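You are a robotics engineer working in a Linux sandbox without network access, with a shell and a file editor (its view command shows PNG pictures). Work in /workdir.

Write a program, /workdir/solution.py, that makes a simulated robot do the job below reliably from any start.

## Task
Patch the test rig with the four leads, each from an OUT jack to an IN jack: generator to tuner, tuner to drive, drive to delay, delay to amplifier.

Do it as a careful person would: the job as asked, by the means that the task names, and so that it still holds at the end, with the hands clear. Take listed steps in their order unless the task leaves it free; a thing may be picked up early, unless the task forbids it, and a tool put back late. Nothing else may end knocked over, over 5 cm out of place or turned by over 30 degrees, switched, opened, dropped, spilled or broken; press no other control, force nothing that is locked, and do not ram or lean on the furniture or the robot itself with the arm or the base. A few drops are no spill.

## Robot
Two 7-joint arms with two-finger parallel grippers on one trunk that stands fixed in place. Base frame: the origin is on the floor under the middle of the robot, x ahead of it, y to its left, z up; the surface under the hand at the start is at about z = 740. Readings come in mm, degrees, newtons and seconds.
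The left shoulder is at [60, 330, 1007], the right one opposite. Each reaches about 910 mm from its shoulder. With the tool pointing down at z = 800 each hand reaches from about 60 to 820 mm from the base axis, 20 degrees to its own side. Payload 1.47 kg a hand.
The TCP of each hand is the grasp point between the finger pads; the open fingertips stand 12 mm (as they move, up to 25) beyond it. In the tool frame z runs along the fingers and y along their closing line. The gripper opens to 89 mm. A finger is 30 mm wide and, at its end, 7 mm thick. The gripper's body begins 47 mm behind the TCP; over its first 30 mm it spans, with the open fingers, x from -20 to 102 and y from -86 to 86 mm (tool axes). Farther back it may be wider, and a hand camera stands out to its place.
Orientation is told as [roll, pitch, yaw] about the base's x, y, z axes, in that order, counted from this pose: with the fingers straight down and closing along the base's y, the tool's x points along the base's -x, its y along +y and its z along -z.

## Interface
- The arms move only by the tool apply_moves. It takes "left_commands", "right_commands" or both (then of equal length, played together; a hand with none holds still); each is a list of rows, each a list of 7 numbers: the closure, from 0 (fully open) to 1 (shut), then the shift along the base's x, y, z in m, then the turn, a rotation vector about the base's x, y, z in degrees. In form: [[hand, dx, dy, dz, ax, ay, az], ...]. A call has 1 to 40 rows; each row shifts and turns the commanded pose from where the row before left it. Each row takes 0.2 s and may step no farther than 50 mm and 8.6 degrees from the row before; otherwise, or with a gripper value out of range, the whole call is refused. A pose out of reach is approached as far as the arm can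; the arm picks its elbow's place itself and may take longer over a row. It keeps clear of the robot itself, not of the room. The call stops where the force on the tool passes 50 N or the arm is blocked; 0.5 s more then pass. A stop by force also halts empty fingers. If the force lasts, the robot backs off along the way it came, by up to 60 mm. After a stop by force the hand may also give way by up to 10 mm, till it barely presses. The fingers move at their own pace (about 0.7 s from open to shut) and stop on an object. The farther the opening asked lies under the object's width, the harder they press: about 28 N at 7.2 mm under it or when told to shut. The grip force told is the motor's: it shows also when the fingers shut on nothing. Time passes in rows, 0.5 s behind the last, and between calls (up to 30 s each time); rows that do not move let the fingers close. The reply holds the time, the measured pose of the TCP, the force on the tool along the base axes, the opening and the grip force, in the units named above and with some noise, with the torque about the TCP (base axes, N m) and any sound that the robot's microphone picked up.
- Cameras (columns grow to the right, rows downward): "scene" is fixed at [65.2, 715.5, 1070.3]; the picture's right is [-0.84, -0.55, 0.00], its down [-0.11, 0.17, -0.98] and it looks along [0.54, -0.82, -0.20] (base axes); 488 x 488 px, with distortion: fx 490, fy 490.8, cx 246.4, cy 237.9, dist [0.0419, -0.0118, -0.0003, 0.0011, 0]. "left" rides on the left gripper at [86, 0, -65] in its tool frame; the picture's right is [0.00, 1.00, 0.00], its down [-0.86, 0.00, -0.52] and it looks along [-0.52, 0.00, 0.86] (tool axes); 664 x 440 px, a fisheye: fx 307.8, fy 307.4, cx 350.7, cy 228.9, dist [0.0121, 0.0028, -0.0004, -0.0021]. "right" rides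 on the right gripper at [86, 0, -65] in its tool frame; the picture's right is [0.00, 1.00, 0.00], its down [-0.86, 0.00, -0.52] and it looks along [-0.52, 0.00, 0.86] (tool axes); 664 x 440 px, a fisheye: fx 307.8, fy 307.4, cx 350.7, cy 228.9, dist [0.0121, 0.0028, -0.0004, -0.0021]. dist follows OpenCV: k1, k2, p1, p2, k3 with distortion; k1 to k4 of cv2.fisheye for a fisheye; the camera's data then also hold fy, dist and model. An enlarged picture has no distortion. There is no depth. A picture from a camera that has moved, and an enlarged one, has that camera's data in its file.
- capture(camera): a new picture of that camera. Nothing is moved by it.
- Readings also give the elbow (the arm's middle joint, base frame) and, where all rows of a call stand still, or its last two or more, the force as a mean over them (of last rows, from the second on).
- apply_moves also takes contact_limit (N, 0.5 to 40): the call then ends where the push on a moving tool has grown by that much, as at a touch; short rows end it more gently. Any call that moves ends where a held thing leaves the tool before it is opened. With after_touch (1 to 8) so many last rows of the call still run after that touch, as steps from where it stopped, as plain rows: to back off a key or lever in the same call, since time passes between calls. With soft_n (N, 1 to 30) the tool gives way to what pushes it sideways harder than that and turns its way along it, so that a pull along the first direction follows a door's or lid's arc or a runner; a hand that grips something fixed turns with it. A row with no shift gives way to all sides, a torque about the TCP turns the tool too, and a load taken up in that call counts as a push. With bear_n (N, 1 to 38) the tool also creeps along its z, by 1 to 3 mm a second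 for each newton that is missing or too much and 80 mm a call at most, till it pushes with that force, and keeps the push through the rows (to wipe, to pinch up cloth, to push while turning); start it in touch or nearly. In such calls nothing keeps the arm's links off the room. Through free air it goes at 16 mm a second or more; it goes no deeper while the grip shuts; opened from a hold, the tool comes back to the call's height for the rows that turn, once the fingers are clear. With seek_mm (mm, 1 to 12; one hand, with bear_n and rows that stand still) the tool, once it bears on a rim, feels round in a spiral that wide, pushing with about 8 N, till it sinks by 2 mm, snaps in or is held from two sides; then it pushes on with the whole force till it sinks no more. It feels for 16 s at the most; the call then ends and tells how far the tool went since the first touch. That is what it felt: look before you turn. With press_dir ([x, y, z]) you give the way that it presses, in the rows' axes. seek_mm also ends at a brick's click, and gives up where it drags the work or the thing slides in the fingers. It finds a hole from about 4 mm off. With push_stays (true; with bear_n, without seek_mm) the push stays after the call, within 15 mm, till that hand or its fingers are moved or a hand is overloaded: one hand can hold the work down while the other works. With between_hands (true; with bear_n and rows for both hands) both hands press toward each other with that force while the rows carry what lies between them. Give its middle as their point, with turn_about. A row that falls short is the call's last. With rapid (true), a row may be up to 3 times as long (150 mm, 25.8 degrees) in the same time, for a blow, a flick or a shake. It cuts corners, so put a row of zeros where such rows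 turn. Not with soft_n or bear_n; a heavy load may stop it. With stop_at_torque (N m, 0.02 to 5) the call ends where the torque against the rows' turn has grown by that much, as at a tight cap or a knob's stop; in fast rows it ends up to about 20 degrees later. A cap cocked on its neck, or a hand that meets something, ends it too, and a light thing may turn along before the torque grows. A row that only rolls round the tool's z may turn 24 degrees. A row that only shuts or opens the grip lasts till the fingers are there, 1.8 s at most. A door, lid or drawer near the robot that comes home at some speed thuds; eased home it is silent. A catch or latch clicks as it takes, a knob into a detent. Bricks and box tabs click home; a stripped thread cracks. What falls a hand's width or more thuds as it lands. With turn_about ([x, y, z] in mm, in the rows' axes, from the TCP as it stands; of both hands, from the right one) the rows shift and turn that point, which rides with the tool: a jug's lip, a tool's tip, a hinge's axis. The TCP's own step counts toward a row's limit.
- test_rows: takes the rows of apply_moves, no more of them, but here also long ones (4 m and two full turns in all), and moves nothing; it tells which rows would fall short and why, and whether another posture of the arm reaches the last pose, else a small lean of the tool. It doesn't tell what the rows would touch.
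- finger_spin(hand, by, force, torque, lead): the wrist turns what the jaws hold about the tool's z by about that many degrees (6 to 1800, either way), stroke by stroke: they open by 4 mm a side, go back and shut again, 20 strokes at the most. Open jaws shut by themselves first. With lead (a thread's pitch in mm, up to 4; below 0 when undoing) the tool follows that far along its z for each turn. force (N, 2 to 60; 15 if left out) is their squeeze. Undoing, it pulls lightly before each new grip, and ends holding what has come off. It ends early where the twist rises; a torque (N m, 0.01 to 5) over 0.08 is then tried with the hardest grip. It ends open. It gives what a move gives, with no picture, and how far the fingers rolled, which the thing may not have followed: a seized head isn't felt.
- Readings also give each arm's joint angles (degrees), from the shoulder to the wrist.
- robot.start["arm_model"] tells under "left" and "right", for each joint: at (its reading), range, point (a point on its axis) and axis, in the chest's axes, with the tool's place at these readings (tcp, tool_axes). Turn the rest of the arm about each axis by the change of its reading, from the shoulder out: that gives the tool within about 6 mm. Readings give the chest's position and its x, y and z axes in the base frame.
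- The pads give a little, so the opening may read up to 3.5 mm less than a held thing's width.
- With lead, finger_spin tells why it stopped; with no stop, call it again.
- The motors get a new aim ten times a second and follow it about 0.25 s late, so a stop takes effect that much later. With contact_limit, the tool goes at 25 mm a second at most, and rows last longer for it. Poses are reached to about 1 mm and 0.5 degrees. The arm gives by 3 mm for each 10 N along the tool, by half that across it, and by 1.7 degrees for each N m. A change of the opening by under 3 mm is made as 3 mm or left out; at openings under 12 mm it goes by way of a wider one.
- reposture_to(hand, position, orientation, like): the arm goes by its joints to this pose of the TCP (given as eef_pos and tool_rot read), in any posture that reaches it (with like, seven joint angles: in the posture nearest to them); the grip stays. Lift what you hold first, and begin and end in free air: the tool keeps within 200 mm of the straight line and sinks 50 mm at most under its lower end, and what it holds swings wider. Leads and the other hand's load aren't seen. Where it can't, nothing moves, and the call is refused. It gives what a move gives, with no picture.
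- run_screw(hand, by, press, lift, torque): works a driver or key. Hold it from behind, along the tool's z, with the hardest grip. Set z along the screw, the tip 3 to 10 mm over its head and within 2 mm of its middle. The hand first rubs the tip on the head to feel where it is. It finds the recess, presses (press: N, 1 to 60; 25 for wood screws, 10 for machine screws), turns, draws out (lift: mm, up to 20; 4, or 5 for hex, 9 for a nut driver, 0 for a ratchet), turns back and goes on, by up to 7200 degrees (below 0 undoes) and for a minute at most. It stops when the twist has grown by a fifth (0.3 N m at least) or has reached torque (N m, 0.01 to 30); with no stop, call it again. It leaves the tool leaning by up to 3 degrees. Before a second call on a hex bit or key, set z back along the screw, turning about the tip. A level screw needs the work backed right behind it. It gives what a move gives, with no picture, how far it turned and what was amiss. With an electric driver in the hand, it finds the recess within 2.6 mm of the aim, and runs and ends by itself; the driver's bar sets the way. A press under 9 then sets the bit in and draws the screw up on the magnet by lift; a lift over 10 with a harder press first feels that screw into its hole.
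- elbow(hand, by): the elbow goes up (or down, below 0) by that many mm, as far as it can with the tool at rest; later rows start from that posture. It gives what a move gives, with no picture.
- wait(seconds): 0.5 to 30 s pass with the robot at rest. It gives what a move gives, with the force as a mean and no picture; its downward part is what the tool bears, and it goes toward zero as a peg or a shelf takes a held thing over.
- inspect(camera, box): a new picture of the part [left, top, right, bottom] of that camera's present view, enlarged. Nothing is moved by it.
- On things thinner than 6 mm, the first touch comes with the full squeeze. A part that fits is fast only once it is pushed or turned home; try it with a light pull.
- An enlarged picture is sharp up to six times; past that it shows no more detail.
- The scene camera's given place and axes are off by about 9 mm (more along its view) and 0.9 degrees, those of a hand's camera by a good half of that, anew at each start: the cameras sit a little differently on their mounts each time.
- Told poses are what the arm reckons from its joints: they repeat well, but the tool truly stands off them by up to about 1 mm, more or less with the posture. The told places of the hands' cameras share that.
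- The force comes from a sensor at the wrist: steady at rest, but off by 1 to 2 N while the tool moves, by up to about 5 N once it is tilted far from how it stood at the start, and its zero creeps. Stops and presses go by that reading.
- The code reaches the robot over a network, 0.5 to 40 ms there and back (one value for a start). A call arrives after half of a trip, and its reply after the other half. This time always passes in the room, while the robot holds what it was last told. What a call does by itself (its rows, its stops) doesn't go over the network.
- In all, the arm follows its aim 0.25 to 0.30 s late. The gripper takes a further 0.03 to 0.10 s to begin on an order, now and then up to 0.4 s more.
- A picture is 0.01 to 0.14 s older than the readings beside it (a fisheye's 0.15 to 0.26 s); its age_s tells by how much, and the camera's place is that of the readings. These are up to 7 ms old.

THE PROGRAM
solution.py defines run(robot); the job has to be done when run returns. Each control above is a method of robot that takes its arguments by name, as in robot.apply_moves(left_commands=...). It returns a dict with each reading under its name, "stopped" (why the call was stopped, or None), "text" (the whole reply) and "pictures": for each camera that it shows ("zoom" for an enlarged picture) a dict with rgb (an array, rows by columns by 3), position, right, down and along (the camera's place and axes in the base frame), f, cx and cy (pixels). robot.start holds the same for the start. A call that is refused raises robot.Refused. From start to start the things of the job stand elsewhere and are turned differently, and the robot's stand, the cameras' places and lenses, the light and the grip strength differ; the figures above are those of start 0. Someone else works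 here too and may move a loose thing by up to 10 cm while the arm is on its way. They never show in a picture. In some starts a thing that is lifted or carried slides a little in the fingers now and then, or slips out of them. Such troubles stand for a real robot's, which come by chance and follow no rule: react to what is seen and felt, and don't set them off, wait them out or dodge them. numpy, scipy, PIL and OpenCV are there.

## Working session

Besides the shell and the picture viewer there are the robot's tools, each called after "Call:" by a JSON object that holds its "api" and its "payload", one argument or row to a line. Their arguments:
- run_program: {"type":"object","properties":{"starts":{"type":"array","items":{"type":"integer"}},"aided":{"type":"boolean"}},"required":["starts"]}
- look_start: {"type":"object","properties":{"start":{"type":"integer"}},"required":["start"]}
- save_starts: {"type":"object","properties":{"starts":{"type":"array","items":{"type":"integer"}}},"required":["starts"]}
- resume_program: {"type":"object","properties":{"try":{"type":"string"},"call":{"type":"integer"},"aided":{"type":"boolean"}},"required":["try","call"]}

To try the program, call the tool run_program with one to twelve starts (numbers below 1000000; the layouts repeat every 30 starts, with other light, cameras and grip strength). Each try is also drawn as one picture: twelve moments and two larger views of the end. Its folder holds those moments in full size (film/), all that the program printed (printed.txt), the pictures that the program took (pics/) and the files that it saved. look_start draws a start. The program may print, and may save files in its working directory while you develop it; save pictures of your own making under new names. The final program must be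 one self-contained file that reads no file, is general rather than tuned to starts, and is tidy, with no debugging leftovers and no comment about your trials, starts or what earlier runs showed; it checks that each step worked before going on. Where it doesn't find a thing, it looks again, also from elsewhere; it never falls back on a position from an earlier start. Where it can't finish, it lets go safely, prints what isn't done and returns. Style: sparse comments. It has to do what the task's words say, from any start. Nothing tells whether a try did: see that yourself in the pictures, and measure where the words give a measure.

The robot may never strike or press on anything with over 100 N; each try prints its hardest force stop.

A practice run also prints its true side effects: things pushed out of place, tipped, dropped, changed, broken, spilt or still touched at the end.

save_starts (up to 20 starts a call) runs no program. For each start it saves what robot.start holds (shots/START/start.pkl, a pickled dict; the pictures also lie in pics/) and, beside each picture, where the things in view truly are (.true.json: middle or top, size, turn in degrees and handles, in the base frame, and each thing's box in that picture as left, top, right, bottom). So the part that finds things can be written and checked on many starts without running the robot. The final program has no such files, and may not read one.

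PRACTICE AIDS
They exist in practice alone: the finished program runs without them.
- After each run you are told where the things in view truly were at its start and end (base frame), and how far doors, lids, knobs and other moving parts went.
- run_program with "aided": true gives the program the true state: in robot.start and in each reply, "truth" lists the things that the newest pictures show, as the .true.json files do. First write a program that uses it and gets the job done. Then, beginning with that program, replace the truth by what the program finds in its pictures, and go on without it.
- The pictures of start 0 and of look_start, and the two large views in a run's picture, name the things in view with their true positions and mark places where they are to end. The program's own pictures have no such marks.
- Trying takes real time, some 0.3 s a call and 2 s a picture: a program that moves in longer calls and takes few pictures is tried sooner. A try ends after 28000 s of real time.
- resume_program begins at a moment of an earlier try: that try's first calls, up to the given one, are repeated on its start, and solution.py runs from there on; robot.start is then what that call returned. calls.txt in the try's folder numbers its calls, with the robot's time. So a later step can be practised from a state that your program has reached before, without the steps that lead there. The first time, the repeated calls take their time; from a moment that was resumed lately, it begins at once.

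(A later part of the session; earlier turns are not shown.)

Call:
{"api": "run_program", "payload": {
  "starts": [1030,1031,1032,1033,1034,1035,1036,1037,1038,1039],
  "aided": false
}}

```text
start 1030: the program ran to its end; ended at 755 s after 445 calls; force stops 0; side effects: none; picture: runs/041_start1030/film.png
truly, at the start (base frame, mm): red patch lead middle [472.0, 182.0, 743.0]; red plug middle [566.0, 262.0, 747.0], turned -66.0 degrees; red plug middle [595.0, 198.0, 747.0], turned -66.0 degrees; yellow patch lead middle [485.0, 72.0, 743.0]; yellow plug middle [596.0, 127.0, 747.0], turned -80.0 degrees; yellow plug middle [608.0, 59.0, 747.0], turned -80.0 degrees; green patch lead middle [479.0, -45.0, 743.0]; green plug middle [602.0, -41.0, 747.0], turned -104.0 degrees; green plug middle [585.0, -109.0, 747.0], turned -104.0 degrees; purple patch lead middle [460.0, -239.0, 743.0]; purple plug middle [559.0, -166.0, 747.0], turned -70.0 degrees; purple plug middle [583.0, -231.0, 747.0], turned -70.0 degrees
truly, at the end (base frame, mm): red patch lead middle [585.0, 170.0, 767.0]; red plug middle [692.0, 270.0, 788.0], turned -90.0 degrees; red plug middle [692.0, 72.0, 788.0], turned -90.0 degrees; yellow patch lead middle [580.0, 105.0, 764.0]; yellow plug middle [692.0, 180.0, 788.0], turned -90.0 degrees; yellow plug middle [692.0, 32.0, 788.0], turned -90.0 degrees; green patch lead middle [581.0, 54.0, 768.0]; green plug middle [692.0, 140.0, 788.0], turned -90.0 degrees; green plug middle [692.0, -36.0, 788.0], turned -90.0 degrees; purple patch lead middle [577.0, -116.0, 765.0]; purple plug middle [692.0, -76.0, 788.0], turned -90.0 degrees; purple plug middle [692.0, -158.0, 788.0], turned -90.0 degrees;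 cedar brace middle [520.0, 391.0, 745.0], turned 0.0 degrees; cedar brace middle [520.0, 433.0, 745.0], turned 0.0 degrees; finger brace middle [520.0, 475.0, 746.0], turned 0.0 degrees; cedar brace middle [600.0, 391.0, 745.0], turned 0.0 degrees
All four leads are patched.

start 1031: the program ran to its end; ended at 753 s after 448 calls; force stops 0; side effects: none; picture: runs/041_start1031/film.png
truly, at the start (base frame, mm): red patch lead middle [453.0, 194.0, 743.0]; red plug middle [566.0, 243.0, 747.0], turned -83.0 degrees; red plug middle [575.0, 173.0, 747.0], turned -83.0 degrees; yellow patch lead middle [513.0, 36.0, 743.0]; yellow plug middle [636.0, 50.0, 747.0], turned -100.0 degrees; yellow plug middle [624.0, -19.0, 747.0], turned -100.0 degrees; green patch lead middle [487.0, -132.0, 743.0]; green plug middle [602.0, -87.0, 747.0], turned -85.0 degrees; green plug middle [608.0, -156.0, 747.0], turned -85.0 degrees; purple patch lead middle [509.0, -292.0, 743.0]; purple plug middle [624.0, -248.0, 747.0], turned -85.0 degrees; purple plug middle [629.0, -317.0, 747.0], turned -85.0 degrees; cedar brace middle [520.0, 341.0, 745.0], turned 0.0 degrees; cedar brace middle [520.0, 383.0, 745.0], turned 0.0 degrees
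truly, at the end (base frame, mm): red patch lead middle [585.0, 120.0, 768.0]; red plug middle [692.0, 220.0, 788.0], turned -90.0 degrees; red plug middle [692.0, 22.0, 788.0], turned -90.0 degrees; yellow patch lead middle [580.0, 57.0, 764.0]; yellow plug middle [692.0, 130.0, 788.0], turned -90.0 degrees; yellow plug middle [692.0, -18.0, 788.0], turned -90.0 degrees; green patch lead middle [581.0, 4.0, 768.0]; green plug middle [692.0, 90.0, 788.0], turned -90.0 degrees; green plug middle [692.0, -85.0, 788.0], turned -90.0 degrees; purple patch lead middle [577.0, -166.0, 765.0]; purple plug middle [692.0, -126.0, 788.0], turned -90.0 degrees; purple plug middle [692.0, -208.0, 788.0], turned -90.0 degrees; cedar brace middle [520.0, 383.0, 745.0], turned 0.0 degrees; cedar brace middle [520.0, 341.0, 745.0], turned 0.0 degrees; finger brace middle [520.0, 425.0, 746.0], turned 0.0 degrees; finger brace middle [520.0, 465.0, 746.0], turned 0.0 degrees
All four leads are patched.

start 1032: the program ran to its end; ended at 924 s after 533 calls; force stops 0; side effects: none; picture: runs/041_start1032/film.png
truly, at the start (base frame, mm): red patch lead middle [391.0, 101.0, 743.0]; red plug middle [511.0, 129.0, 747.0], turned -93.0 degrees; red plug middle [507.0, 60.0, 747.0], turned -93.0 degrees; yellow patch lead middle [517.0, 111.0, 745.0]; yellow plug middle [638.0, 128.0, 747.0], turned -97.0 degrees; yellow plug middle [630.0, 58.0, 747.0], turned -97.0 degrees; green patch lead middle [522.0, -72.0, 743.0]; green plug middle [642.0, -42.0, 747.0], turned -92.0 degrees; green plug middle [639.0, -112.0, 747.0], turned -92.0 degrees; purple patch lead middle [451.0, -174.0, 743.0]; purple plug middle [569.0, -211.0, 747.0], turned -124.0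 degrees; purple plug middle [530.0, -269.0, 747.0], turned -124.0 degrees; cedar brace middle [520.0, 341.0, 745.0], turned 0.0 degrees; cedar brace middle [520.0, 383.0, 745.0], turned 0.0 degrees
truly, at the end (base frame, mm): red patch lead middle [584.0, 118.0, 769.0]; red plug middle [692.0, 220.0, 788.0], turned -90.0 degrees; red plug middle [691.0, 22.0, 788.0], turned -90.0 degrees; yellow patch lead middle [580.0, 59.0, 764.0]; yellow plug middle [692.0, 130.0, 788.0], turned -90.0 degrees; yellow plug middle [692.0, -18.0, 788.0], turned -90.0 degrees; green patch lead middle [581.0, 4.0, 769.0]; green plug middle [692.0, 90.0, 788.0], turned -90.0 degrees; green plug middle [692.0, -85.0, 788.0], turned -91.0 degrees; purple patch lead middle [577.0, -165.0, 765.0]; purple plug middle [692.0, -126.0, 788.0], turned -90.0 degrees; purple plug middle [692.0, -208.0, 788.0], turned -90.0 degrees; cedar brace middle [520.0, 383.0, 745.0], turned 0.0 degrees; cedar brace middle [520.0, 341.0, 745.0], turned 0.0 degrees; finger brace middle [520.0, 425.0, 746.0], turned 0.0 degrees; finger brace middle [520.0, 465.0, 746.0], turned 0.0 degrees
Setback: something is under the fingers
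All four leads are patched.

start 1033: the program ran to its end; ended at 756 s after 458 calls; force stops 0; side effects: none; picture: runs/041_start1033/film.png
truly, at the start (base frame, mm): red patch lead middle [466.0, 175.0, 743.0]; red plug middle [565.0, 248.0, 747.0], turned -70.0 degrees; red plug middle [589.0, 183.0, 747.0], turned -70.0 degrees; yellow patch lead middle [468.0, 19.0, 743.0]; yellow plug middle [587.0, 54.0, 747.0], turned -90.0 degrees; yellow plug middle [587.0, -16.0, 747.0], turned -90.0 degrees; green patch lead middle [465.0, -113.0, 743.0]; green plug middle [574.0, -56.0, 747.0], turned -79.0 degrees; green plug middle [588.0, -124.0, 747.0], turned -79.0 degrees; purple patch lead middle [501.0, -265.0, 743.0]; purple plug middle [621.0, -235.0, 747.0], turned -92.0 degrees; purple plug middle [618.0, -305.0, 747.0], turned -92.0 degrees; cedar brace middle [520.0, 341.0, 745.0], turned 0.0 degrees; cedar brace middle [520.0, 383.0, 745.0], turned 0.0 degrees; cedar brace middle [600.0, 341.0, 745.0], turned 0.0 degrees; finger brace middle [520.0, 425.0, 746.0], turned 0.0 degrees
truly, at the end (base frame, mm): red patch lead middle [585.0, 120.0, 768.0]; red plug middle [692.0, 220.0, 788.0], turned -90.0 degrees; red plug middle [692.0, 22.0, 788.0], turned -90.0 degrees; yellow patch lead middle [580.0, 55.0, 764.0]; yellow plug middle [692.0, 130.0, 788.0], turned -90.0 degrees; yellow plug middle [692.0, -18.0, 788.0], turned -90.0 degrees; green patch lead middle [581.0, 3.0, 768.0]; green plug middle [692.0, 90.0, 788.0], turned -90.0 degrees; green plug middle [692.0, -86.0, 788.0], turned -90.0 degrees; purple patch lead middle [577.0, -166.0, 765.0]; purple plug middle [692.0, -126.0, 788.0], turned -90.0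 degrees; purple plug middle [692.0, -208.0, 788.0], turned -90.0 degrees; cedar brace middle [520.0, 383.0, 745.0], turned 0.0 degrees; cedar brace middle [520.0, 341.0, 745.0], turned 0.0 degrees; finger brace middle [520.0, 425.0, 746.0], turned 0.0 degrees; finger brace middle [520.0, 465.0, 746.0], turned 0.0 degrees
All four leads are patched.

start 1034: the program ran to its end; ended at 989 s after 568 calls; force stops 0; side effects: none; picture: runs/041_start1034/film.png
truly, at the start (base frame, mm): red patch lead middle [485.0, 157.0, 745.0]; red plug middle [596.0, 215.0, 747.0], turned -79.0 degrees; red plug middle [606.0, 145.0, 747.0], turned -79.0 degrees; yellow patch lead middle [505.0, 65.0, 744.0]; yellow plug middle [629.0, 66.0, 747.0], turned -104.0 degrees; yellow plug middle [610.0, -1.0, 747.0], turned -106.0 degrees; green patch lead middle [465.0, -74.0, 743.0]; green plug middle [587.0, -58.0, 747.0], turned -99.0 degrees; green plug middle [576.0, -127.0, 747.0], turned -99.0 degrees; purple patch lead middle [479.0, -203.0, 743.0]; purple plug middle [600.0, -181.0, 747.0], turned -96.0 degrees; purple plug middle [593.0, -251.0, 747.0], turned -96.0 degrees; cedar brace middle [520.0, 341.0, 745.0], turned 0.0 degrees; cedar brace middle [520.0, 383.0, 745.0], turned 0.0 degrees
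truly, at the end (base frame, mm): red patch lead middle [584.0, 121.0, 770.0]; red plug middle [692.0, 220.0, 788.0], turned -90.0 degrees; red plug middle [692.0, 22.0, 788.0], turned -90.0 degrees; yellow patch lead middle [580.0, 60.0, 764.0]; yellow plug middle [692.0, 130.0, 788.0], turned -90.0 degrees; yellow plug middle [692.0, -18.0, 788.0], turned -90.0 degrees; green patch lead middle [582.0, 3.0, 766.0]; green plug middle [692.0, 90.0, 788.0], turned -90.0 degrees; green plug middle [692.0, -86.0, 788.0], turned -90.0 degrees; purple patch lead middle [577.0, -166.0, 765.0]; purple plug middle [692.0, -126.0, 788.0], turned -90.0 degrees; purple plug middle [692.0, -208.0, 788.0], turned -90.0 degrees; cedar brace middle [520.0, 383.0, 745.0], turned 0.0 degrees; cedar brace middle [520.0, 341.0, 745.0], turned 0.0 degrees; finger brace middle [520.0, 425.0, 746.0], turned 0.0 degrees; finger brace middle [520.0, 465.0, 746.0], turned 0.0 degrees
Setback: the left hand did not get to [535. 122. 773.]: stopped in row 10 (left hand): the force on the tool changed by as much as was asked; the commanded pose now lies on the row's line, as far along as the tool got
Setback: something is under the fingers
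Setback: something is under the fingers
All four leads are patched.

start 1035: the program ran to its end; ended at 759 s after 446 calls; force stops 0; side effects: none; picture: runs/041_start1035/film.png
truly, at the start (base frame, mm): red patch lead middle [476.0, 64.0, 746.0]; red plug middle [588.0, 119.0, 747.0], turned -84.0 degrees; red plug middle [594.0, 49.0, 747.0], turned -77.0 degrees; yellow patch lead middle [507.0, -32.0, 744.0]; yellow plug middle [626.0, -15.0, 747.0], turned -98.0 degrees; yellow plug middle [623.0, -82.0, 747.0], turned -96.0 degrees; green patch lead middle [473.0, -176.0, 743.0]; green plug middle [596.0, -173.0, 747.0], turned -105.0 degrees; green plug middle [578.0, -241.0, 747.0], turned -105.0 degrees; purple patch lead middle [455.0, -408.0, 743.0]; purple plug middle [537.0, -315.0, 747.0], turned -58.0 degrees; purple plug middle [574.0, -374.0, 747.0], turned -58.0 degrees; cedar brace middle [520.0, 241.0, 745.0], turned 0.0 degrees; cedar brace middle [520.0, 283.0, 745.0], turned 0.0 degrees; cedar brace middle [600.0, 241.0, 745.0], turned 0.0 degrees; finger brace middle [520.0, 325.0, 746.0], turned 0.0 degrees
truly, at the end (base frame, mm): red patch lead middle [586.0, 13.0, 768.0]; red plug middle [692.0, 120.0, 788.0], turned -90.0 degrees; red plug middle [692.0, -78.0, 788.0], turned -90.0 degrees; yellow patch lead middle [604.0, -64.0, 770.0]; yellow plug middle [692.0, 30.0, 788.0], turned -90.0 degrees; yellow plug middle [692.0, -118.0, 788.0], turned -90.0 degrees; green patch lead middle [581.0, -96.0, 768.0]; green plug middle [692.0, -10.0, 788.0], turned -90.0 degrees; green plug middle [692.0, -186.0, 788.0], turned -90.0 degrees; purple patch lead middle [577.0, -266.0, 765.0]; purple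 plug middle [692.0, -226.0, 788.0], turned -90.0 degrees; purple plug middle [692.0, -308.0, 788.0], turned -90.0 degrees; finger brace middle [520.0, 365.0, 746.0], turned 0.0 degrees; finger brace middle [520.0, 405.0, 746.0], turned 0.0 degrees; finger brace middle [520.0, 325.0, 746.0], turned 0.0 degrees; cedar brace middle [520.0, 283.0, 745.0], turned 0.0 degrees
All four leads are patched.

start 1036: the program ran to its end; ended at 990 s after 561 calls; force stops 0; side effects: none; picture: runs/041_start1036/film.png
truly, at the start (base frame, mm): red patch lead middle [505.0, 210.0, 743.0]; red plug middle [615.0, 265.0, 747.0], turned -80.0 degrees; red plug middle [627.0, 196.0, 747.0], turned -79.0 degrees; yellow patch lead middle [477.0, 128.0, 745.0]; yellow plug middle [600.0, 139.0, 747.0], turned -97.0 degrees; yellow plug middle [587.0, 75.0, 747.0], turned -102.0 degrees; green patch lead middle [464.0, -6.0, 743.0]; green plug middle [587.0, 3.0, 747.0], turned -103.0 degrees; green plug middle [572.0, -66.0, 747.0], turned -103.0 degrees; purple patch lead middle [510.0, -213.0, 743.0]; purple plug middle [598.0, -126.0, 747.0], turned -62.0 degrees; purple plug middle [631.0, -187.0, 747.0], turned -62.0 degrees; cedar brace middle [520.0, 391.0, 745.0], turned 0.0 degrees; cedar brace middle [520.0, 433.0, 745.0], turned 0.0 degrees; cedar brace middle [600.0, 391.0, 745.0], turned 0.0 degrees; finger brace middle [520.0, 475.0, 746.0], turned 0.0 degrees
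truly, at the end (base frame, mm): red patch lead middle [584.0, 175.0, 774.0]; red plug middle [692.0, 270.0, 788.0], turned -90.0 degrees; red plug middle [692.0, 72.0, 788.0], turned -89.0 degrees; yellow patch lead middle [581.0, 105.0, 762.0]; yellow plug middle [692.0, 180.0, 788.0], turned -90.0 degrees; yellow plug middle [692.0, 32.0, 788.0], turned -90.0 degrees; green patch lead middle [581.0, 52.0, 769.0]; green plug middle [692.0, 140.0, 788.0], turned -90.0 degrees; green plug middle [692.0, -36.0, 788.0], turned -90.0 degrees; purple patch lead middle [577.0, -116.0, 765.0]; purple plug middle [692.0, -76.0, 788.0], turned -90.0 degrees; purple plug middle [692.0, -158.0, 788.0], turned -90.0 degrees; cedar brace middle [520.0, 391.0, 745.0], turned 0.0 degrees; cedar brace middle [520.0, 433.0, 745.0], turned 0.0 degrees; finger brace middle [520.0, 475.0, 746.0], turned 0.0 degrees; cedar brace middle [600.0, 391.0, 745.0], turned 0.0 degrees
Setback: something is under the fingers
Setback: the left hand did not get to [515. 146. 793.]: stopped in row 27 (left hand): the force on the tool changed by as much as was asked; the commanded pose now lies on the row's line, as far along as the tool got
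All four leads are patched.

start 1037: the program ran to its end; ended at 804 s after 478 calls; force stops 0; side effects: none; picture: runs/041_start1037/film.png
truly, at the start (base frame, mm): red patch lead middle [501.0, 194.0, 743.0]; red plug middle [624.0, 201.0, 747.0], turned -103.0 degrees; red plug middle [608.0, 133.0, 747.0], turned -103.0 degrees; yellow patch lead middle [489.0, 49.0, 743.0]; yellow plug middle [612.0, 61.0, 747.0], turned -101.0 degrees; yellow plug middle [598.0, -8.0, 747.0], turned -101.0 degrees; green patch lead middle [494.0, -115.0, 743.0]; green plug middle [610.0, -74.0, 747.0], turned -86.0 degrees; green plug middle [615.0, -144.0, 747.0], turned -87.0 degrees; purple patch lead middle [489.0, -213.0, 743.0]; purple plug middle [608.0, -179.0, 747.0], turned -91.0 degrees; purple plug middle [606.0, -249.0, 747.0], turned -91.0 degrees; cedar brace middle [520.0, 341.0, 745.0], turned 0.0 degrees
truly, at the end (base frame, mm): red patch lead middle [585.0, 121.0, 768.0]; red plug middle [692.0, 220.0, 788.0], turned -90.0 degrees; red plug middle [692.0, 22.0, 788.0], turned -90.0 degrees; yellow patch lead middle [580.0, 55.0, 764.0]; yellow plug middle [692.0, 130.0, 788.0], turned -90.0 degrees; yellow plug middle [692.0, -18.0, 788.0], turned -90.0 degrees; green patch lead middle [581.0, 4.0, 768.0]; green plug middle [692.0, 90.0, 788.0], turned -90.0 degrees; green plug middle [692.0, -86.0, 788.0], turned -90.0 degrees; purple patch lead middle [577.0, -165.0, 765.0]; purple plug middle [692.0, -126.0, 788.0], turned -90.0 degrees; purple plug middle [692.0, -208.0, 788.0], turned -90.0 degrees; cedar brace middle [520.0, 383.0, 745.0], turned 0.0 degrees; cedar brace middle [520.0, 341.0, 745.0], turned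 0.0 degrees; finger brace middle [520.0, 425.0, 746.0], turned 0.0 degrees; finger brace middle [520.0, 465.0, 746.0], turned 0.0 degrees
All four leads are patched.

start 1038: the program ran to its end; ended at 819 s after 490 calls; force stops 0; side effects: none; picture: runs/041_start1038/film.png
truly, at the start (base frame, mm): red patch lead middle [507.0, 212.0, 743.0]; red plug middle [627.0, 242.0, 747.0], turned -93.0 degrees; red plug middle [623.0, 172.0, 747.0], turned -93.0 degrees; yellow patch lead middle [487.0, 83.0, 743.0]; yellow plug middle [600.0, 131.0, 747.0], turned -84.0 degrees; yellow plug middle [608.0, 61.0, 747.0], turned -84.0 degrees; green patch lead middle [524.0, -54.0, 743.0]; green plug middle [644.0, -23.0, 747.0], turned -92.0 degrees; green plug middle [642.0, -93.0, 747.0], turned -92.0 degrees; purple patch lead middle [512.0, -246.0, 743.0]; purple plug middle [631.0, -214.0, 747.0], turned -91.0 degrees; purple plug middle [630.0, -284.0, 747.0], turned -91.0 degrees; cedar brace middle [520.0, 391.0, 745.0], turned 0.0 degrees; cedar brace middle [520.0, 433.0, 745.0], turned 0.0 degrees; cedar brace middle [600.0, 391.0, 745.0], turned 0.0 degrees; finger brace middle [520.0, 475.0, 746.0], turned 0.0 degrees
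truly, at the end (base frame, mm): red patch lead middle [584.0, 171.0, 772.0]; red plug middle [692.0, 270.0, 788.0], turned -90.0 degrees; red plug middle [692.0, 72.0, 788.0], turned -90.0 degrees; yellow patch lead middle [580.0, 105.0, 764.0]; yellow plug middle [692.0, 180.0, 788.0], turned -90.0 degrees; yellow plug middle [692.0, 32.0, 788.0], turned -90.0 degrees; green patch lead middle [581.0, 53.0, 768.0]; green plug middle [692.0, 140.0, 788.0], turned -90.0 degrees; green plug middle [692.0, -36.0, 788.0], turned -90.0 degrees; purple patch lead middle [577.0, -116.0, 765.0]; purple plug middle [692.0, -76.0, 788.0], turned -90.0 degrees; purple plug middle [692.0, -158.0, 788.0], turned -90.0 degrees; cedar brace middle [520.0, 391.0, 745.0], turned 0.0 degrees; cedar brace middle [520.0, 433.0, 745.0], turned 0.0 degrees; finger brace middle [520.0, 475.0, 746.0], turned 0.0 degrees; cedar brace middle [600.0, 391.0, 745.0], turned 0.0 degrees
All four leads are patched.

start 1039: the program ran to its end; ended at 756 s after 449 calls; force stops 0; side effects: none; picture: runs/041_start1039/film.png
truly, at the start (base frame, mm): red patch lead middle [502.0, 260.0, 743.0]; red plug middle [607.0, 326.0, 747.0], turned -74.0 degrees; red plug middle [626.0, 258.0, 747.0], turned -74.0 degrees; yellow patch lead middle [484.0, 57.0, 743.0]; yellow plug middle [594.0, 114.0, 747.0], turned -79.0 degrees; yellow plug middle [607.0, 45.0, 747.0], turned -80.0 degrees; green patch lead middle [466.0, -13.0, 745.0]; green plug middle [590.0, -18.0, 747.0], turned -103.0 degrees; green plug middle [568.0, -78.0, 747.0], turned -108.0 degrees; purple patch lead middle [489.0, -133.0, 743.0]; purple plug middle [612.0, -138.0, 747.0], turned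 -109.0 degrees; purple plug middle [590.0, -204.0, 747.0], turned -109.0 degrees; cedar brace middle [520.0, 391.0, 745.0], turned 0.0 degrees; cedar brace middle [520.0, 433.0, 745.0], turned 0.0 degrees; cedar brace middle [600.0, 391.0, 745.0], turned 0.0 degrees; finger brace middle [520.0, 475.0, 746.0], turned 0.0 degrees
truly, at the end (base frame, mm): red patch lead middle [585.0, 170.0, 767.0]; red plug middle [692.0, 270.0, 788.0], turned -90.0 degrees; red plug middle [692.0, 72.0, 788.0], turned -90.0 degrees; yellow patch lead middle [580.0, 105.0, 764.0]; yellow plug middle [692.0, 180.0, 788.0], turned -90.0 degrees; yellow plug middle [692.0, 32.0, 788.0], turned -90.0 degrees; green patch lead middle [581.0, 54.0, 768.0]; green plug middle [692.0, 140.0, 788.0], turned -90.0 degrees; green plug middle [692.0, -36.0, 788.0], turned -90.0 degrees; purple patch lead middle [577.0, -116.0, 765.0]; purple plug middle [692.0, -76.0, 788.0], turned -90.0 degrees; purple plug middle [692.0, -158.0, 788.0], turned -90.0 degrees; cedar brace middle [520.0, 391.0, 745.0], turned 0.0 degrees; cedar brace middle [520.0, 433.0, 745.0], turned 0.0 degrees; finger brace middle [520.0, 475.0, 746.0], turned 0.0 degrees; cedar brace middle [600.0, 391.0, 745.0], turned 0.0 degrees
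All four leads are patched.
```

View /workdir/runs/041_start1034/film.png

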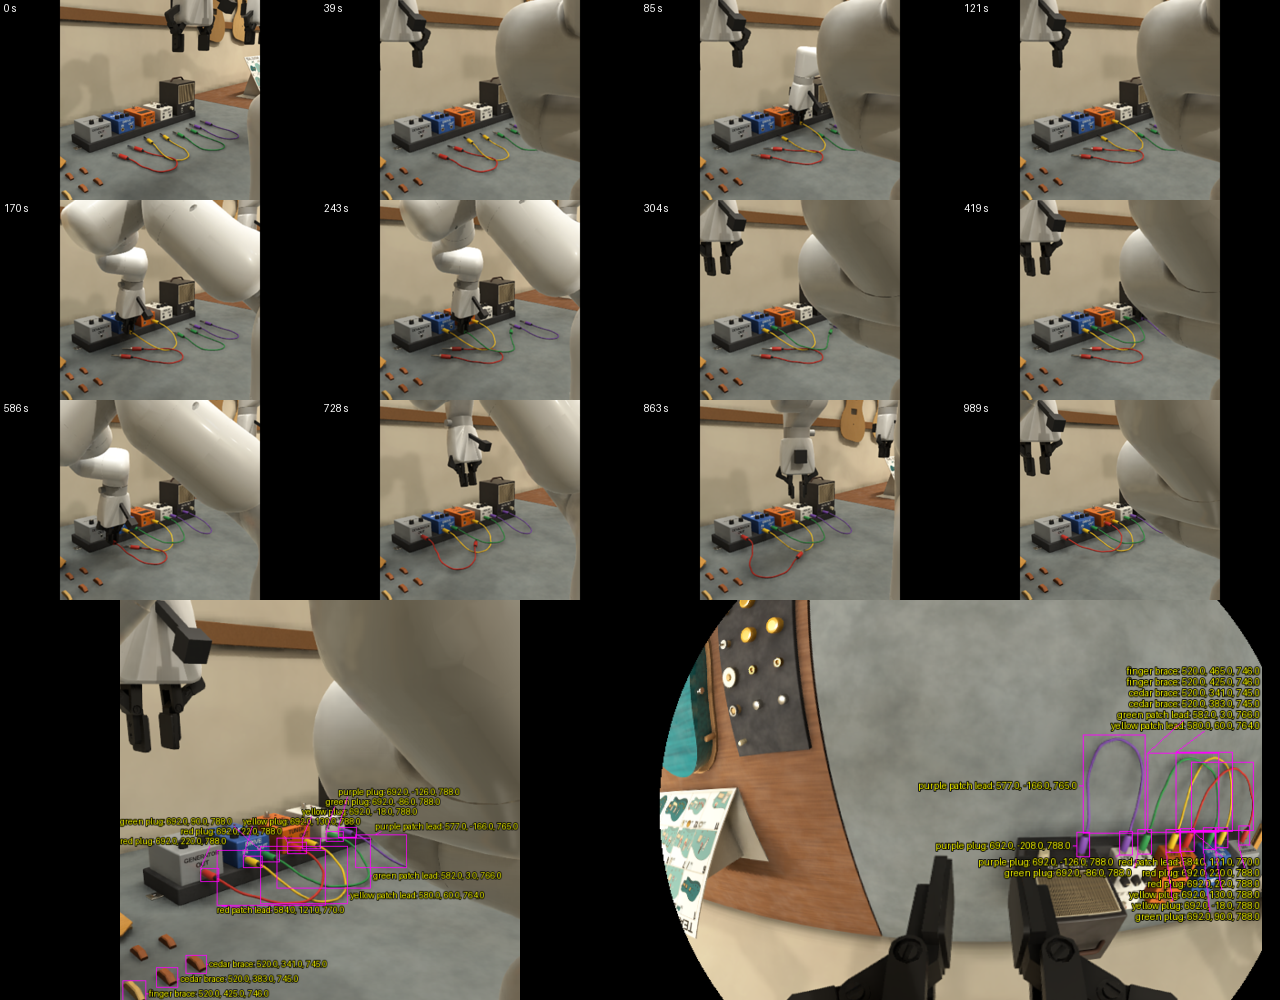

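Call:
{"api": "run_program", "payload": {
  "starts": [1040,1041,1042,1043,1044,1045,1046,1047,1048,1049],
  "aided": false
}}

```text
start 1040: the program ran to its end; ended at 749 s after 453 calls; force stops 0; side effects: none; picture: runs/042_start1040/film.png
truly, at the start (base frame, mm): red patch lead middle [518.0, 153.0, 743.0]; red plug middle [612.0, 234.0, 747.0], turned -65.0 degrees; red plug middle [641.0, 170.0, 747.0], turned -65.0 degrees; yellow patch lead middle [468.0, 33.0, 744.0]; yellow plug middle [591.0, 85.0, 747.0], turned -80.0 degrees; yellow plug middle [578.0, 9.0, 747.0], turned -80.0 degrees; green patch lead middle [487.0, -63.0, 745.0]; green plug middle [610.0, -85.0, 747.0], turned -114.0 degrees; green plug middle [577.0, -146.0, 747.0], turned -119.0 degrees; purple patch lead middle [525.0, -196.0, 743.0]; purple plug middle [642.0, -236.0, 747.0], turned -125.0 degrees; purple plug middle [602.0, -293.0, 747.0], turned -125.0 degrees; cedar brace middle [520.0, 341.0, 745.0], turned 0.0 degrees; cedar brace middle [520.0, 383.0, 745.0], turned 0.0 degrees; cedar brace middle [600.0, 341.0, 745.0], turned 0.0 degrees; finger brace middle [520.0, 425.0, 746.0], turned 0.0 degrees
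truly, at the end (base frame, mm): red patch lead middle [586.0, 120.0, 765.0]; red plug middle [692.0, 220.0, 788.0], turned -90.0 degrees; red plug middle [692.0, 22.0, 788.0], turned -90.0 degrees; yellow patch lead middle [595.0, 76.0, 767.0]; yellow plug middle [692.0, 130.0, 788.0], turned -90.0 degrees; yellow plug middle [692.0, -18.0, 788.0], turned -90.0 degrees; green patch lead middle [583.0, 8.0, 771.0]; green plug middle [692.0, 90.0, 788.0], turned -89.0 degrees; green plug middle [692.0, -86.0, 788.0], turned -90.0 degrees; purple patch lead middle [577.0, -166.0, 765.0]; purple plug middle [692.0, -126.0, 788.0], turned -90.0 degrees; purple plug middle [692.0, -208.0, 788.0], turned -90.0 degrees; cedar brace middle [520.0, 383.0, 745.0], turned 0.0 degrees; cedar brace middle [520.0, 341.0, 745.0], turned 0.0 degrees; finger brace middle [520.0, 425.0, 746.0], turned 0.0 degrees; finger brace middle [520.0, 465.0, 746.0], turned 0.0 degrees
All four leads are patched.

start 1041: the program ran to its end; ended at 882 s after 517 calls; force stops 0; side effects: none; picture: runs/042_start1041/film.png
truly, at the start (base frame, mm): red patch lead middle [514.0, 35.0, 743.0]; red plug middle [618.0, 102.0, 747.0], turned -74.0 degrees; red plug middle [638.0, 35.0, 747.0], turned -74.0 degrees; yellow patch lead middle [473.0, -65.0, 743.0]; yellow plug middle [595.0, -44.0, 747.0], turned -97.0 degrees; yellow plug middle [587.0, -113.0, 747.0], turned -96.0 degrees; green patch lead middle [497.0, -222.0, 743.0]; green plug middle [617.0, -197.0, 747.0], turned -95.0 degrees; green plug middle [612.0, -266.0, 747.0], turned -95.0 degrees; purple patch lead middle [477.0, -359.0, 743.0]; purple plug middle [593.0, -318.0, 747.0], turned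 -87.0 degrees; purple plug middle [597.0, -388.0, 747.0], turned -87.0 degrees; cedar brace middle [520.0, 241.0, 745.0], turned 0.0 degrees; cedar brace middle [520.0, 283.0, 745.0], turned 0.0 degrees; cedar brace middle [600.0, 241.0, 745.0], turned 0.0 degrees; finger brace middle [520.0, 325.0, 746.0], turned 0.0 degrees
truly, at the end (base frame, mm): red patch lead middle [585.0, 20.0, 768.0]; red plug middle [692.0, 120.0, 788.0], turned -90.0 degrees; red plug middle [692.0, -78.0, 788.0], turned -90.0 degrees; yellow patch lead middle [580.0, -45.0, 764.0]; yellow plug middle [692.0, 30.0, 788.0], turned -90.0 degrees; yellow plug middle [692.0, -118.0, 788.0], turned -90.0 degrees; green patch lead middle [581.0, -96.0, 768.0]; green plug middle [692.0, -10.0, 788.0], turned -90.0 degrees; green plug middle [692.0, -186.0, 788.0], turned -90.0 degrees; purple patch lead middle [588.0, -241.0, 762.0]; purple plug middle [692.0, -226.0, 788.0], turned -90.0 degrees; purple plug middle [692.0, -308.0, 788.0], turned -90.0 degrees; finger brace middle [520.0, 365.0, 746.0], turned 0.0 degrees; finger brace middle [520.0, 405.0, 746.0], turned 0.0 degrees; finger brace middle [520.0, 325.0, 746.0], turned 0.0 degrees; cedar brace middle [520.0, 283.0, 745.0], turned 0.0 degrees
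Setback: something is under the fingers
All four leads are patched.

start 1042: the program ran to its end; ended at 778 s after 459 calls; force stops 0; side effects: none; picture: runs/042_start1042/film.png
truly, at the start (base frame, mm): red patch lead middle [516.0, 292.0, 743.0]; red plug middle [643.0, 292.0, 747.0], turned -112.0 degrees; red plug middle [617.0, 227.0, 747.0], turned -112.0 degrees; yellow patch lead middle [494.0, 112.0, 743.0]; yellow plug middle [616.0, 134.0, 747.0], turned -96.0 degrees; yellow plug middle [608.0, 64.0, 747.0], turned -96.0 degrees; green patch lead middle [475.0, -53.0, 743.0]; green plug middle [597.0, -68.0, 747.0], turned -114.0 degrees; green plug middle [569.0, -133.0, 747.0], turned -114.0 degrees; purple patch lead middle [517.0, -222.0, 743.0]; purple plug middle [633.0, -182.0, 747.0], turned -88.0 degrees; purple plug middle [636.0, -252.0, 747.0], turned -88.0 degrees; cedar brace middle [520.0, 342.0, 745.0], turned -2.0 degrees; cedar brace middle [520.0, 383.0, 745.0], turned 0.0 degrees; cedar brace middle [600.0, 341.0, 745.0], turned 0.0 degrees; cedar brace middle [600.0, 383.0, 745.0], turned 0.0 degrees
truly, at the end (base frame, mm): red patch lead middle [585.0, 115.0, 768.0]; red plug middle [692.0, 220.0, 788.0], turned -90.0 degrees; red plug middle [692.0, 22.0, 788.0], turned -90.0 degrees; yellow patch lead middle [580.0, 55.0, 765.0]; yellow plug middle [692.0, 130.0, 788.0], turned -90.0 degrees; yellow plug middle [692.0, -18.0, 788.0], turned -90.0 degrees; green patch lead middle [581.0, 4.0, 768.0]; green plug middle [692.0, 90.0, 788.0], turned -90.0 degrees; green plug middle [692.0, -86.0, 788.0], turned -90.0 degrees; purple patch lead middle [577.0, -166.0, 765.0]; purple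 plug middle [692.0, -126.0, 788.0], turned -90.0 degrees; purple plug middle [692.0, -208.0, 788.0], turned -90.0 degrees; cedar brace middle [520.0, 383.0, 745.0], turned 0.0 degrees; cedar brace middle [520.0, 342.0, 745.0], turned -2.0 degrees; finger brace middle [520.0, 425.0, 746.0], turned 0.0 degrees; finger brace middle [520.0, 465.0, 746.0], turned 0.0 degrees
All four leads are patched.

start 1043: the program ran to its end; ended at 918 s after 528 calls; force stops 0; side effects: none; picture: runs/042_start1043/film.png
truly, at the start (base frame, mm): red patch lead middle [415.0, 277.0, 743.0]; red plug middle [532.0, 316.0, 747.0], turned -88.0 degrees; red plug middle [535.0, 246.0, 747.0], turned -88.0 degrees; yellow patch lead middle [471.0, 103.0, 746.0]; yellow plug middle [580.0, 166.0, 747.0], turned -78.0 degrees; yellow plug middle [591.0, 96.0, 747.0], turned -73.0 degrees; green patch lead middle [487.0, 9.0, 744.0]; green plug middle [604.0, 28.0, 747.0], turned -98.0 degrees; green plug middle [605.0, -35.0, 747.0], turned -95.0 degrees; purple patch lead middle [507.0, -137.0, 743.0]; purple plug middle [619.0, -86.0, 747.0], turned -82.0 degrees; purple plug middle [629.0, -156.0, 747.0], turned -82.0 degrees; cedar brace middle [520.0, 441.0, 745.0], turned 0.0 degrees; cedar brace middle [520.0, 483.0, 745.0], turned 0.0 degrees; cedar brace middle [600.0, 441.0, 745.0], turned 0.0 degrees; cedar brace middle [600.0, 483.0, 745.0], turned 0.0 degrees
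truly, at the end (base frame, mm): red patch lead middle [585.0, 219.0, 767.0]; red plug middle [692.0, 320.0, 788.0], turned -90.0 degrees; red plug middle [692.0, 122.0, 788.0], turned -90.0 degrees; yellow patch lead middle [580.0, 156.0, 765.0]; yellow plug middle [692.0, 230.0, 788.0], turned -90.0 degrees; yellow plug middle [692.0, 82.0, 788.0], turned -90.0 degrees; green patch lead middle [583.0, 105.0, 765.0]; green plug middle [692.0, 190.0, 788.0], turned -90.0 degrees; green plug middle [692.0, 14.0, 788.0], turned -90.0 degrees; purple patch lead middle [577.0, -66.0, 764.0]; purple plug middle [692.0, -26.0, 788.0], turned -90.0 degrees; purple plug middle [692.0, -108.0, 788.0], turned -90.0 degrees; cedar brace middle [520.0, 441.0, 745.0], turned 0.0 degrees; cedar brace middle [520.0, 483.0, 745.0], turned 0.0 degrees; cedar brace middle [600.0, 441.0, 745.0], turned 0.0 degrees; cedar brace middle [600.0, 483.0, 745.0], turned 0.0 degrees
Setback: the left hand did not get to [631. 229. 811.]: stopped in row 25 (left hand): the force on the tool changed by as much as was asked; the commanded pose now lies on the row's line, as far along as the tool got
Setback: something is under the fingers
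All four leads are patched.

start 1044: the program ran to its end; ended at 764 s after 448 calls; force stops 0; side effects: none; picture: runs/042_start1044/film.png
truly, at the start (base frame, mm): red patch lead middle [481.0, 233.0, 745.0]; red plug middle [600.0, 272.0, 747.0], turned -85.0 degrees; red plug middle [598.0, 205.0, 747.0], turned -90.0 degrees; yellow patch lead middle [515.0, 159.0, 743.0]; yellow plug middle [639.0, 153.0, 747.0], turned -107.0 degrees; yellow plug middle [615.0, 87.0, 747.0], turned -110.0 degrees; green patch lead middle [491.0, -123.0, 743.0]; green plug middle [599.0, -63.0, 747.0], turned -77.0 degrees; green plug middle [614.0, -132.0, 747.0], turned -77.0 degrees; purple patch lead middle [491.0, -228.0, 743.0]; purple plug middle [614.0, -221.0, 747.0], turned -103.0 degrees; purple plug middle [598.0, -289.0, 747.0], turned -103.0 degrees; cedar brace middle [520.0, 341.0, 745.0], turned 0.0 degrees; cedar brace middle [520.0, 383.0, 745.0], turned 0.0 degrees; cedar brace middle [600.0, 341.0, 745.0], turned 0.0 degrees; finger brace middle [520.0, 425.0, 746.0], turned 0.0 degrees
truly, at the end (base frame, mm): red patch lead middle [585.0, 120.0, 767.0]; red plug middle [692.0, 220.0, 788.0], turned -90.0 degrees; red plug middle [692.0, 22.0, 788.0], turned -90.0 degrees; yellow patch lead middle [580.0, 55.0, 765.0]; yellow plug middle [692.0, 130.0, 788.0], turned -90.0 degrees; yellow plug middle [692.0, -18.0, 788.0], turned -90.0 degrees; green patch lead middle [581.0, 4.0, 768.0]; green plug middle [692.0, 90.0, 788.0], turned -90.0 degrees; green plug middle [692.0, -86.0, 788.0], turned -90.0 degrees; purple patch lead middle [577.0, -166.0, 765.0]; purple plug middle [692.0, -126.0, 788.0], turned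 -90.0 degrees; purple plug middle [692.0, -208.0, 788.0], turned -90.0 degrees; cedar brace middle [520.0, 383.0, 745.0], turned 0.0 degrees; cedar brace middle [520.0, 341.0, 745.0], turned 0.0 degrees; finger brace middle [520.0, 425.0, 746.0], turned 0.0 degrees; finger brace middle [520.0, 465.0, 746.0], turned 0.0 degrees
All four leads are patched.

start 1045: the program ran to its end; ended at 863 s after 501 calls; force stops 0; side effects: none; picture: runs/042_start1045/film.png
truly, at the start (base frame, mm): red patch lead middle [510.0, 245.0, 744.0]; red plug middle [603.0, 323.0, 747.0], turned -65.0 degrees; red plug middle [635.0, 260.0, 747.0], turned -70.0 degrees; yellow patch lead middle [471.0, 150.0, 743.0]; yellow plug middle [592.0, 130.0, 747.0], turned -115.0 degrees; yellow plug middle [562.0, 66.0, 747.0], turned -118.0 degrees; green patch lead middle [515.0, 26.0, 743.0]; green plug middle [633.0, -12.0, 747.0], turned -125.0 degrees; green plug middle [593.0, -70.0, 747.0], turned -125.0 degrees; purple patch lead middle [510.0, -228.0, 743.0]; purple plug middle [631.0, -205.0, 747.0], turned -96.0 degrees; purple plug middle [624.0, -274.0, 747.0], turned -96.0 degrees
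truly, at the end (base frame, mm): red patch lead middle [585.0, 170.0, 769.0]; red plug middle [692.0, 270.0, 788.0], turned -90.0 degrees; red plug middle [692.0, 72.0, 788.0], turned -90.0 degrees; yellow patch lead middle [580.0, 107.0, 764.0]; yellow plug middle [692.0, 180.0, 788.0], turned -90.0 degrees; yellow plug middle [692.0, 32.0, 788.0], turned -90.0 degrees; green patch lead middle [581.0, 54.0, 769.0]; green plug middle [692.0, 140.0, 788.0], turned -90.0 degrees; green plug middle [692.0, -35.0, 788.0], turned -90.0 degrees; purple patch lead middle [577.0, -115.0, 765.0]; purple plug middle [692.0, -76.0, 788.0], turned -90.0 degrees; purple plug middle [692.0, -158.0, 788.0], turned -90.0 degrees; cedar brace middle [520.0, 391.0, 745.0], turned 0.0 degrees; cedar brace middle [520.0, 433.0, 745.0], turned 0.0 degrees; finger brace middle [520.0, 475.0, 746.0], turned 0.0 degrees; cedar brace middle [600.0, 391.0, 745.0], turned 0.0 degrees
All four leads are patched.

start 1046: the program ran to its end; ended at 743 s after 440 calls; force stops 0; side effects: none; picture: runs/042_start1046/film.png
truly, at the start (base frame, mm): red patch lead middle [512.0, 274.0, 743.0]; red plug middle [634.0, 293.0, 747.0], turned -98.0 degrees; red plug middle [624.0, 223.0, 747.0], turned -98.0 degrees; yellow patch lead middle [524.0, 110.0, 743.0]; yellow plug middle [641.0, 70.0, 747.0], turned -125.0 degrees; yellow plug middle [601.0, 13.0, 747.0], turned -125.0 degrees; green patch lead middle [481.0, -116.0, 743.0]; green plug middle [594.0, -67.0, 747.0], turned -83.0 degrees; green plug middle [603.0, -136.0, 747.0], turned -83.0 degrees; purple patch lead middle [497.0, -227.0, 743.0]; purple plug middle [615.0, -193.0, 747.0], turned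 -90.0 degrees; purple plug middle [615.0, -263.0, 747.0], turned -90.0 degrees; cedar brace middle [520.0, 341.0, 745.0], turned 0.0 degrees; cedar brace middle [520.0, 383.0, 745.0], turned 0.0 degrees; cedar brace middle [600.0, 341.0, 745.0], turned 0.0 degrees; finger brace middle [520.0, 425.0, 746.0], turned 0.0 degrees
truly, at the end (base frame, mm): red patch lead middle [585.0, 120.0, 768.0]; red plug middle [692.0, 220.0, 788.0], turned -90.0 degrees; red plug middle [692.0, 22.0, 788.0], turned -90.0 degrees; yellow patch lead middle [580.0, 55.0, 764.0]; yellow plug middle [692.0, 130.0, 788.0], turned -90.0 degrees; yellow plug middle [692.0, -18.0, 788.0], turned -90.0 degrees; green patch lead middle [581.0, 4.0, 768.0]; green plug middle [692.0, 90.0, 788.0], turned -90.0 degrees; green plug middle [692.0, -86.0, 788.0], turned -90.0 degrees; purple patch lead middle [577.0, -167.0, 765.0]; purple plug middle [692.0, -126.0, 788.0], turned -90.0 degrees; purple plug middle [692.0, -208.0, 788.0], turned -90.0 degrees; cedar brace middle [520.0, 383.0, 745.0], turned 0.0 degrees; cedar brace middle [520.0, 341.0, 745.0], turned 0.0 degrees; finger brace middle [520.0, 425.0, 746.0], turned 0.0 degrees; finger brace middle [520.0, 465.0, 746.0], turned 0.0 degrees
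All four leads are patched.

start 1047: the program ran to its end; ended at 814 s after 471 calls; force stops 0; side effects: none; picture: runs/042_start1047/film.png
truly, at the start (base frame, mm): red patch lead middle [465.0, 164.0, 743.0]; red plug middle [553.0, 250.0, 747.0], turned -62.0 degrees; red plug middle [586.0, 189.0, 747.0], turned -62.0 degrees; yellow patch lead middle [481.0, 36.0, 743.0]; yellow plug middle [582.0, 107.0, 747.0], turned -71.0 degrees; yellow plug middle [605.0, 41.0, 747.0], turned -71.0 degrees; green patch lead middle [514.0, -135.0, 744.0]; green plug middle [634.0, -106.0, 747.0], turned -93.0 degrees; green plug middle [630.0, -174.0, 747.0], turned -94.0 degrees; purple patch lead middle [472.0, -222.0, 745.0]; purple plug middle [591.0, -236.0, 747.0], turned -115.0 degrees; purple plug middle [569.0, -303.0, 747.0], turned -111.0 degrees; cedar brace middle [520.0, 341.0, 745.0], turned 0.0 degrees; cedar brace middle [520.0, 383.0, 745.0], turned 0.0 degrees; cedar brace middle [600.0, 341.0, 745.0], turned 0.0 degrees; finger brace middle [520.0, 425.0, 746.0], turned 0.0 degrees
truly, at the end (base frame, mm): red patch lead middle [585.0, 120.0, 767.0]; red plug middle [692.0, 220.0, 788.0], turned -90.0 degrees; red plug middle [692.0, 22.0, 788.0], turned -90.0 degrees; yellow patch lead middle [580.0, 55.0, 764.0]; yellow plug middle [692.0, 130.0, 788.0], turned -90.0 degrees; yellow plug middle [692.0, -18.0, 788.0], turned -90.0 degrees; green patch lead middle [582.0, -7.0, 768.0]; green plug middle [692.0, 90.0, 788.0], turned -90.0 degrees; green plug middle [692.0, -86.0, 788.0], turned -90.0 degrees; purple patch lead middle [585.0, -137.0, 771.0]; purple plug middle [692.0, -126.0, 788.0], turned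 -90.0 degrees; purple plug middle [692.0, -208.0, 788.0], turned -90.0 degrees; cedar brace middle [520.0, 383.0, 745.0], turned 0.0 degrees; cedar brace middle [520.0, 341.0, 745.0], turned 0.0 degrees; finger brace middle [520.0, 425.0, 746.0], turned 0.0 degrees; finger brace middle [520.0, 465.0, 746.0], turned 0.0 degrees
All four leads are patched.

start 1048: the program ran to its end; ended at 773 s after 461 calls; force stops 0; side effects: none; picture: runs/042_start1048/film.png
truly, at the start (base frame, mm): red patch lead middle [482.0, 211.0, 743.0]; red plug middle [605.0, 202.0, 747.0], turned -110.0 degrees; red plug middle [581.0, 137.0, 747.0], turned -110.0 degrees; yellow patch lead middle [506.0, 72.0, 743.0]; yellow plug middle [629.0, 63.0, 747.0], turned -111.0 degrees; yellow plug middle [604.0, -2.0, 747.0], turned -111.0 degrees; green patch lead middle [523.0, -181.0, 743.0]; green plug middle [599.0, -83.0, 747.0], turned -55.0 degrees; green plug middle [640.0, -140.0, 747.0], turned -55.0 degrees; purple patch lead middle [449.0, -261.0, 745.0]; purple plug middle [568.0, -233.0, 747.0], turned -93.0 degrees; purple plug middle [566.0, -302.0, 747.0], turned -93.0 degrees; cedar brace middle [520.0, 291.0, 745.0], turned 0.0 degrees; cedar brace middle [520.0, 333.0, 745.0], turned 0.0 degrees; cedar brace middle [600.0, 291.0, 745.0], turned 0.0 degrees; finger brace middle [520.0, 375.0, 746.0], turned 0.0 degrees
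truly, at the end (base frame, mm): red patch lead middle [585.0, 70.0, 768.0]; red plug middle [692.0, 170.0, 788.0], turned -90.0 degrees; red plug middle [692.0, -28.0, 788.0], turned -90.0 degrees; yellow patch lead middle [580.0, 5.0, 764.0]; yellow plug middle [692.0, 80.0, 788.0], turned -90.0 degrees; yellow plug middle [692.0, -68.0, 788.0], turned -90.0 degrees; green patch lead middle [581.0, -46.0, 768.0]; green plug middle [692.0, 40.0, 788.0], turned -90.0 degrees; green plug middle [692.0, -136.0, 788.0], turned -90.0 degrees; purple patch lead middle [577.0, -215.0, 765.0]; purple plug middle [692.0, -176.0, 788.0], turned -90.0 degrees; purple plug middle [692.0, -258.0, 788.0], turned -90.0 degrees; finger brace middle [520.0, 375.0, 746.0], turned 0.0 degrees; finger brace middle [520.0, 415.0, 746.0], turned 0.0 degrees; cedar brace middle [520.0, 333.0, 745.0], turned 0.0 degrees; finger brace middle [520.0, 455.0, 746.0], turned 0.0 degrees
All four leads are patched.

start 1049: the program ran to its end; ended at 853 s after 501 calls; force stops 0; side effects: none; picture: runs/042_start1049/film.png
truly, at the start (base frame, mm): red patch lead middle [443.0, 162.0, 743.0]; red plug middle [554.0, 215.0, 747.0], turned -81.0 degrees; red plug middle [565.0, 146.0, 747.0], turned -81.0 degrees; yellow patch lead middle [469.0, -7.0, 744.0]; yellow plug middle [568.0, 70.0, 747.0], turned -68.0 degrees; yellow plug middle [590.0, 4.0, 747.0], turned -68.0 degrees; green patch lead middle [483.0, -62.0, 744.0]; green plug middle [607.0, -50.0, 747.0], turned -101.0 degrees; green plug middle [592.0, -118.0, 747.0], turned -102.0 degrees; purple patch lead middle [502.0, -239.0, 743.0]; purple plug middle [612.0, -182.0, 747.0], turned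 -79.0 degrees; purple plug middle [625.0, -251.0, 747.0], turned -79.0 degrees; cedar brace middle [520.0, 341.0, 745.0], turned 0.0 degrees
truly, at the end (base frame, mm): red patch lead middle [586.0, 120.0, 765.0]; red plug middle [692.0, 220.0, 788.0], turned -90.0 degrees; red plug middle [692.0, 22.0, 788.0], turned -90.0 degrees; yellow patch lead middle [594.0, 75.0, 768.0]; yellow plug middle [692.0, 130.0, 788.0], turned -90.0 degrees; yellow plug middle [692.0, -18.0, 788.0], turned -90.0 degrees; green patch lead middle [583.0, 8.0, 770.0]; green plug middle [692.0, 90.0, 788.0], turned -90.0 degrees; green plug middle [692.0, -86.0, 788.0], turned -90.0 degrees; purple patch lead middle [577.0, -166.0, 765.0]; purple plug middle [692.0, -126.0, 788.0], turned -90.0 degrees; purple plug middle [692.0, -208.0, 788.0], turned -90.0 degrees; cedar brace middle [520.0, 383.0, 745.0], turned 0.0 degrees; cedar brace middle [520.0, 341.0, 745.0], turned 0.0 degrees; finger brace middle [520.0, 425.0, 746.0], turned 0.0 degrees; finger brace middle [520.0, 465.0, 746.0], turned 0.0 degrees
All four leads are patched.
```

```bash
cd /workdir && md5sum solution.py dev/final_v2.py && ls runs | tail -3
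```

```text
f09319df7409ab2d2780f2962eb7a567  solution.py
f09319df7409ab2d2780f2962eb7a567  dev/final_v2.py
042_start1047
042_start1048
042_start1049
```

Call:
{"api": "run_program", "payload": {
  "starts": [1024],
  "aided": false
}}

```text
start 1024: the program ran to its end; ended at 784 s after 470 calls; force stops 0; side effects: none; picture: runs/043_start1024/film.png
truly, at the start (base frame, mm): red patch lead middle [443.0, 241.0, 743.0]; red plug middle [566.0, 227.0, 747.0], turned -113.0 degrees; red plug middle [539.0, 163.0, 747.0], turned -113.0 degrees; yellow patch lead middle [519.0, 113.0, 743.0]; yellow plug middle [639.0, 80.0, 747.0], turned -123.0 degrees; yellow plug middle [600.0, 21.0, 747.0], turned -123.0 degrees; green patch lead middle [483.0, -71.0, 743.0]; green plug middle [607.0, -73.0, 747.0], turned -107.0 degrees; green plug middle [586.0, -140.0, 747.0], turned -107.0 degrees; purple patch lead middle [512.0, -228.0, 743.0]; purple plug middle [635.0, -236.0, 747.0], turned -110.0 degrees; purple plug middle [610.0, -302.0, 747.0], turned -110.0 degrees; cedar brace middle [520.0, 341.0, 745.0], turned 0.0 degrees; cedar brace middle [520.0, 383.0, 745.0], turned 0.0 degrees; cedar brace middle [600.0, 341.0, 745.0], turned 0.0 degrees; cedar brace middle [600.0, 383.0, 745.0], turned 0.0 degrees
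truly, at the end (base frame, mm): red patch lead middle [585.0, 120.0, 768.0]; red plug middle [692.0, 220.0, 788.0], turned -90.0 degrees; red plug middle [692.0, 22.0, 788.0], turned -90.0 degrees; yellow patch lead middle [580.0, 53.0, 765.0]; yellow plug middle [692.0, 130.0, 788.0], turned -90.0 degrees; yellow plug middle [692.0, -18.0, 788.0], turned -90.0 degrees; green patch lead middle [581.0, 4.0, 768.0]; green plug middle [692.0, 90.0, 788.0], turned -90.0 degrees; green plug middle [692.0, -86.0, 788.0], turned -90.0 degrees; purple patch lead middle [577.0, -165.0, 765.0]; purple plug middle [692.0, -126.0, 788.0], turned -90.0 degrees; purple plug middle [692.0, -208.0, 788.0], turned -90.0 degrees; cedar brace middle [520.0, 383.0, 745.0], turned 0.0 degrees; cedar brace middle [520.0, 341.0, 745.0], turned 0.0 degrees; finger brace middle [520.0, 425.0, 746.0], turned 0.0 degrees; finger brace middle [520.0, 465.0, 746.0], turned 0.0 degrees
All four leads are patched.
```

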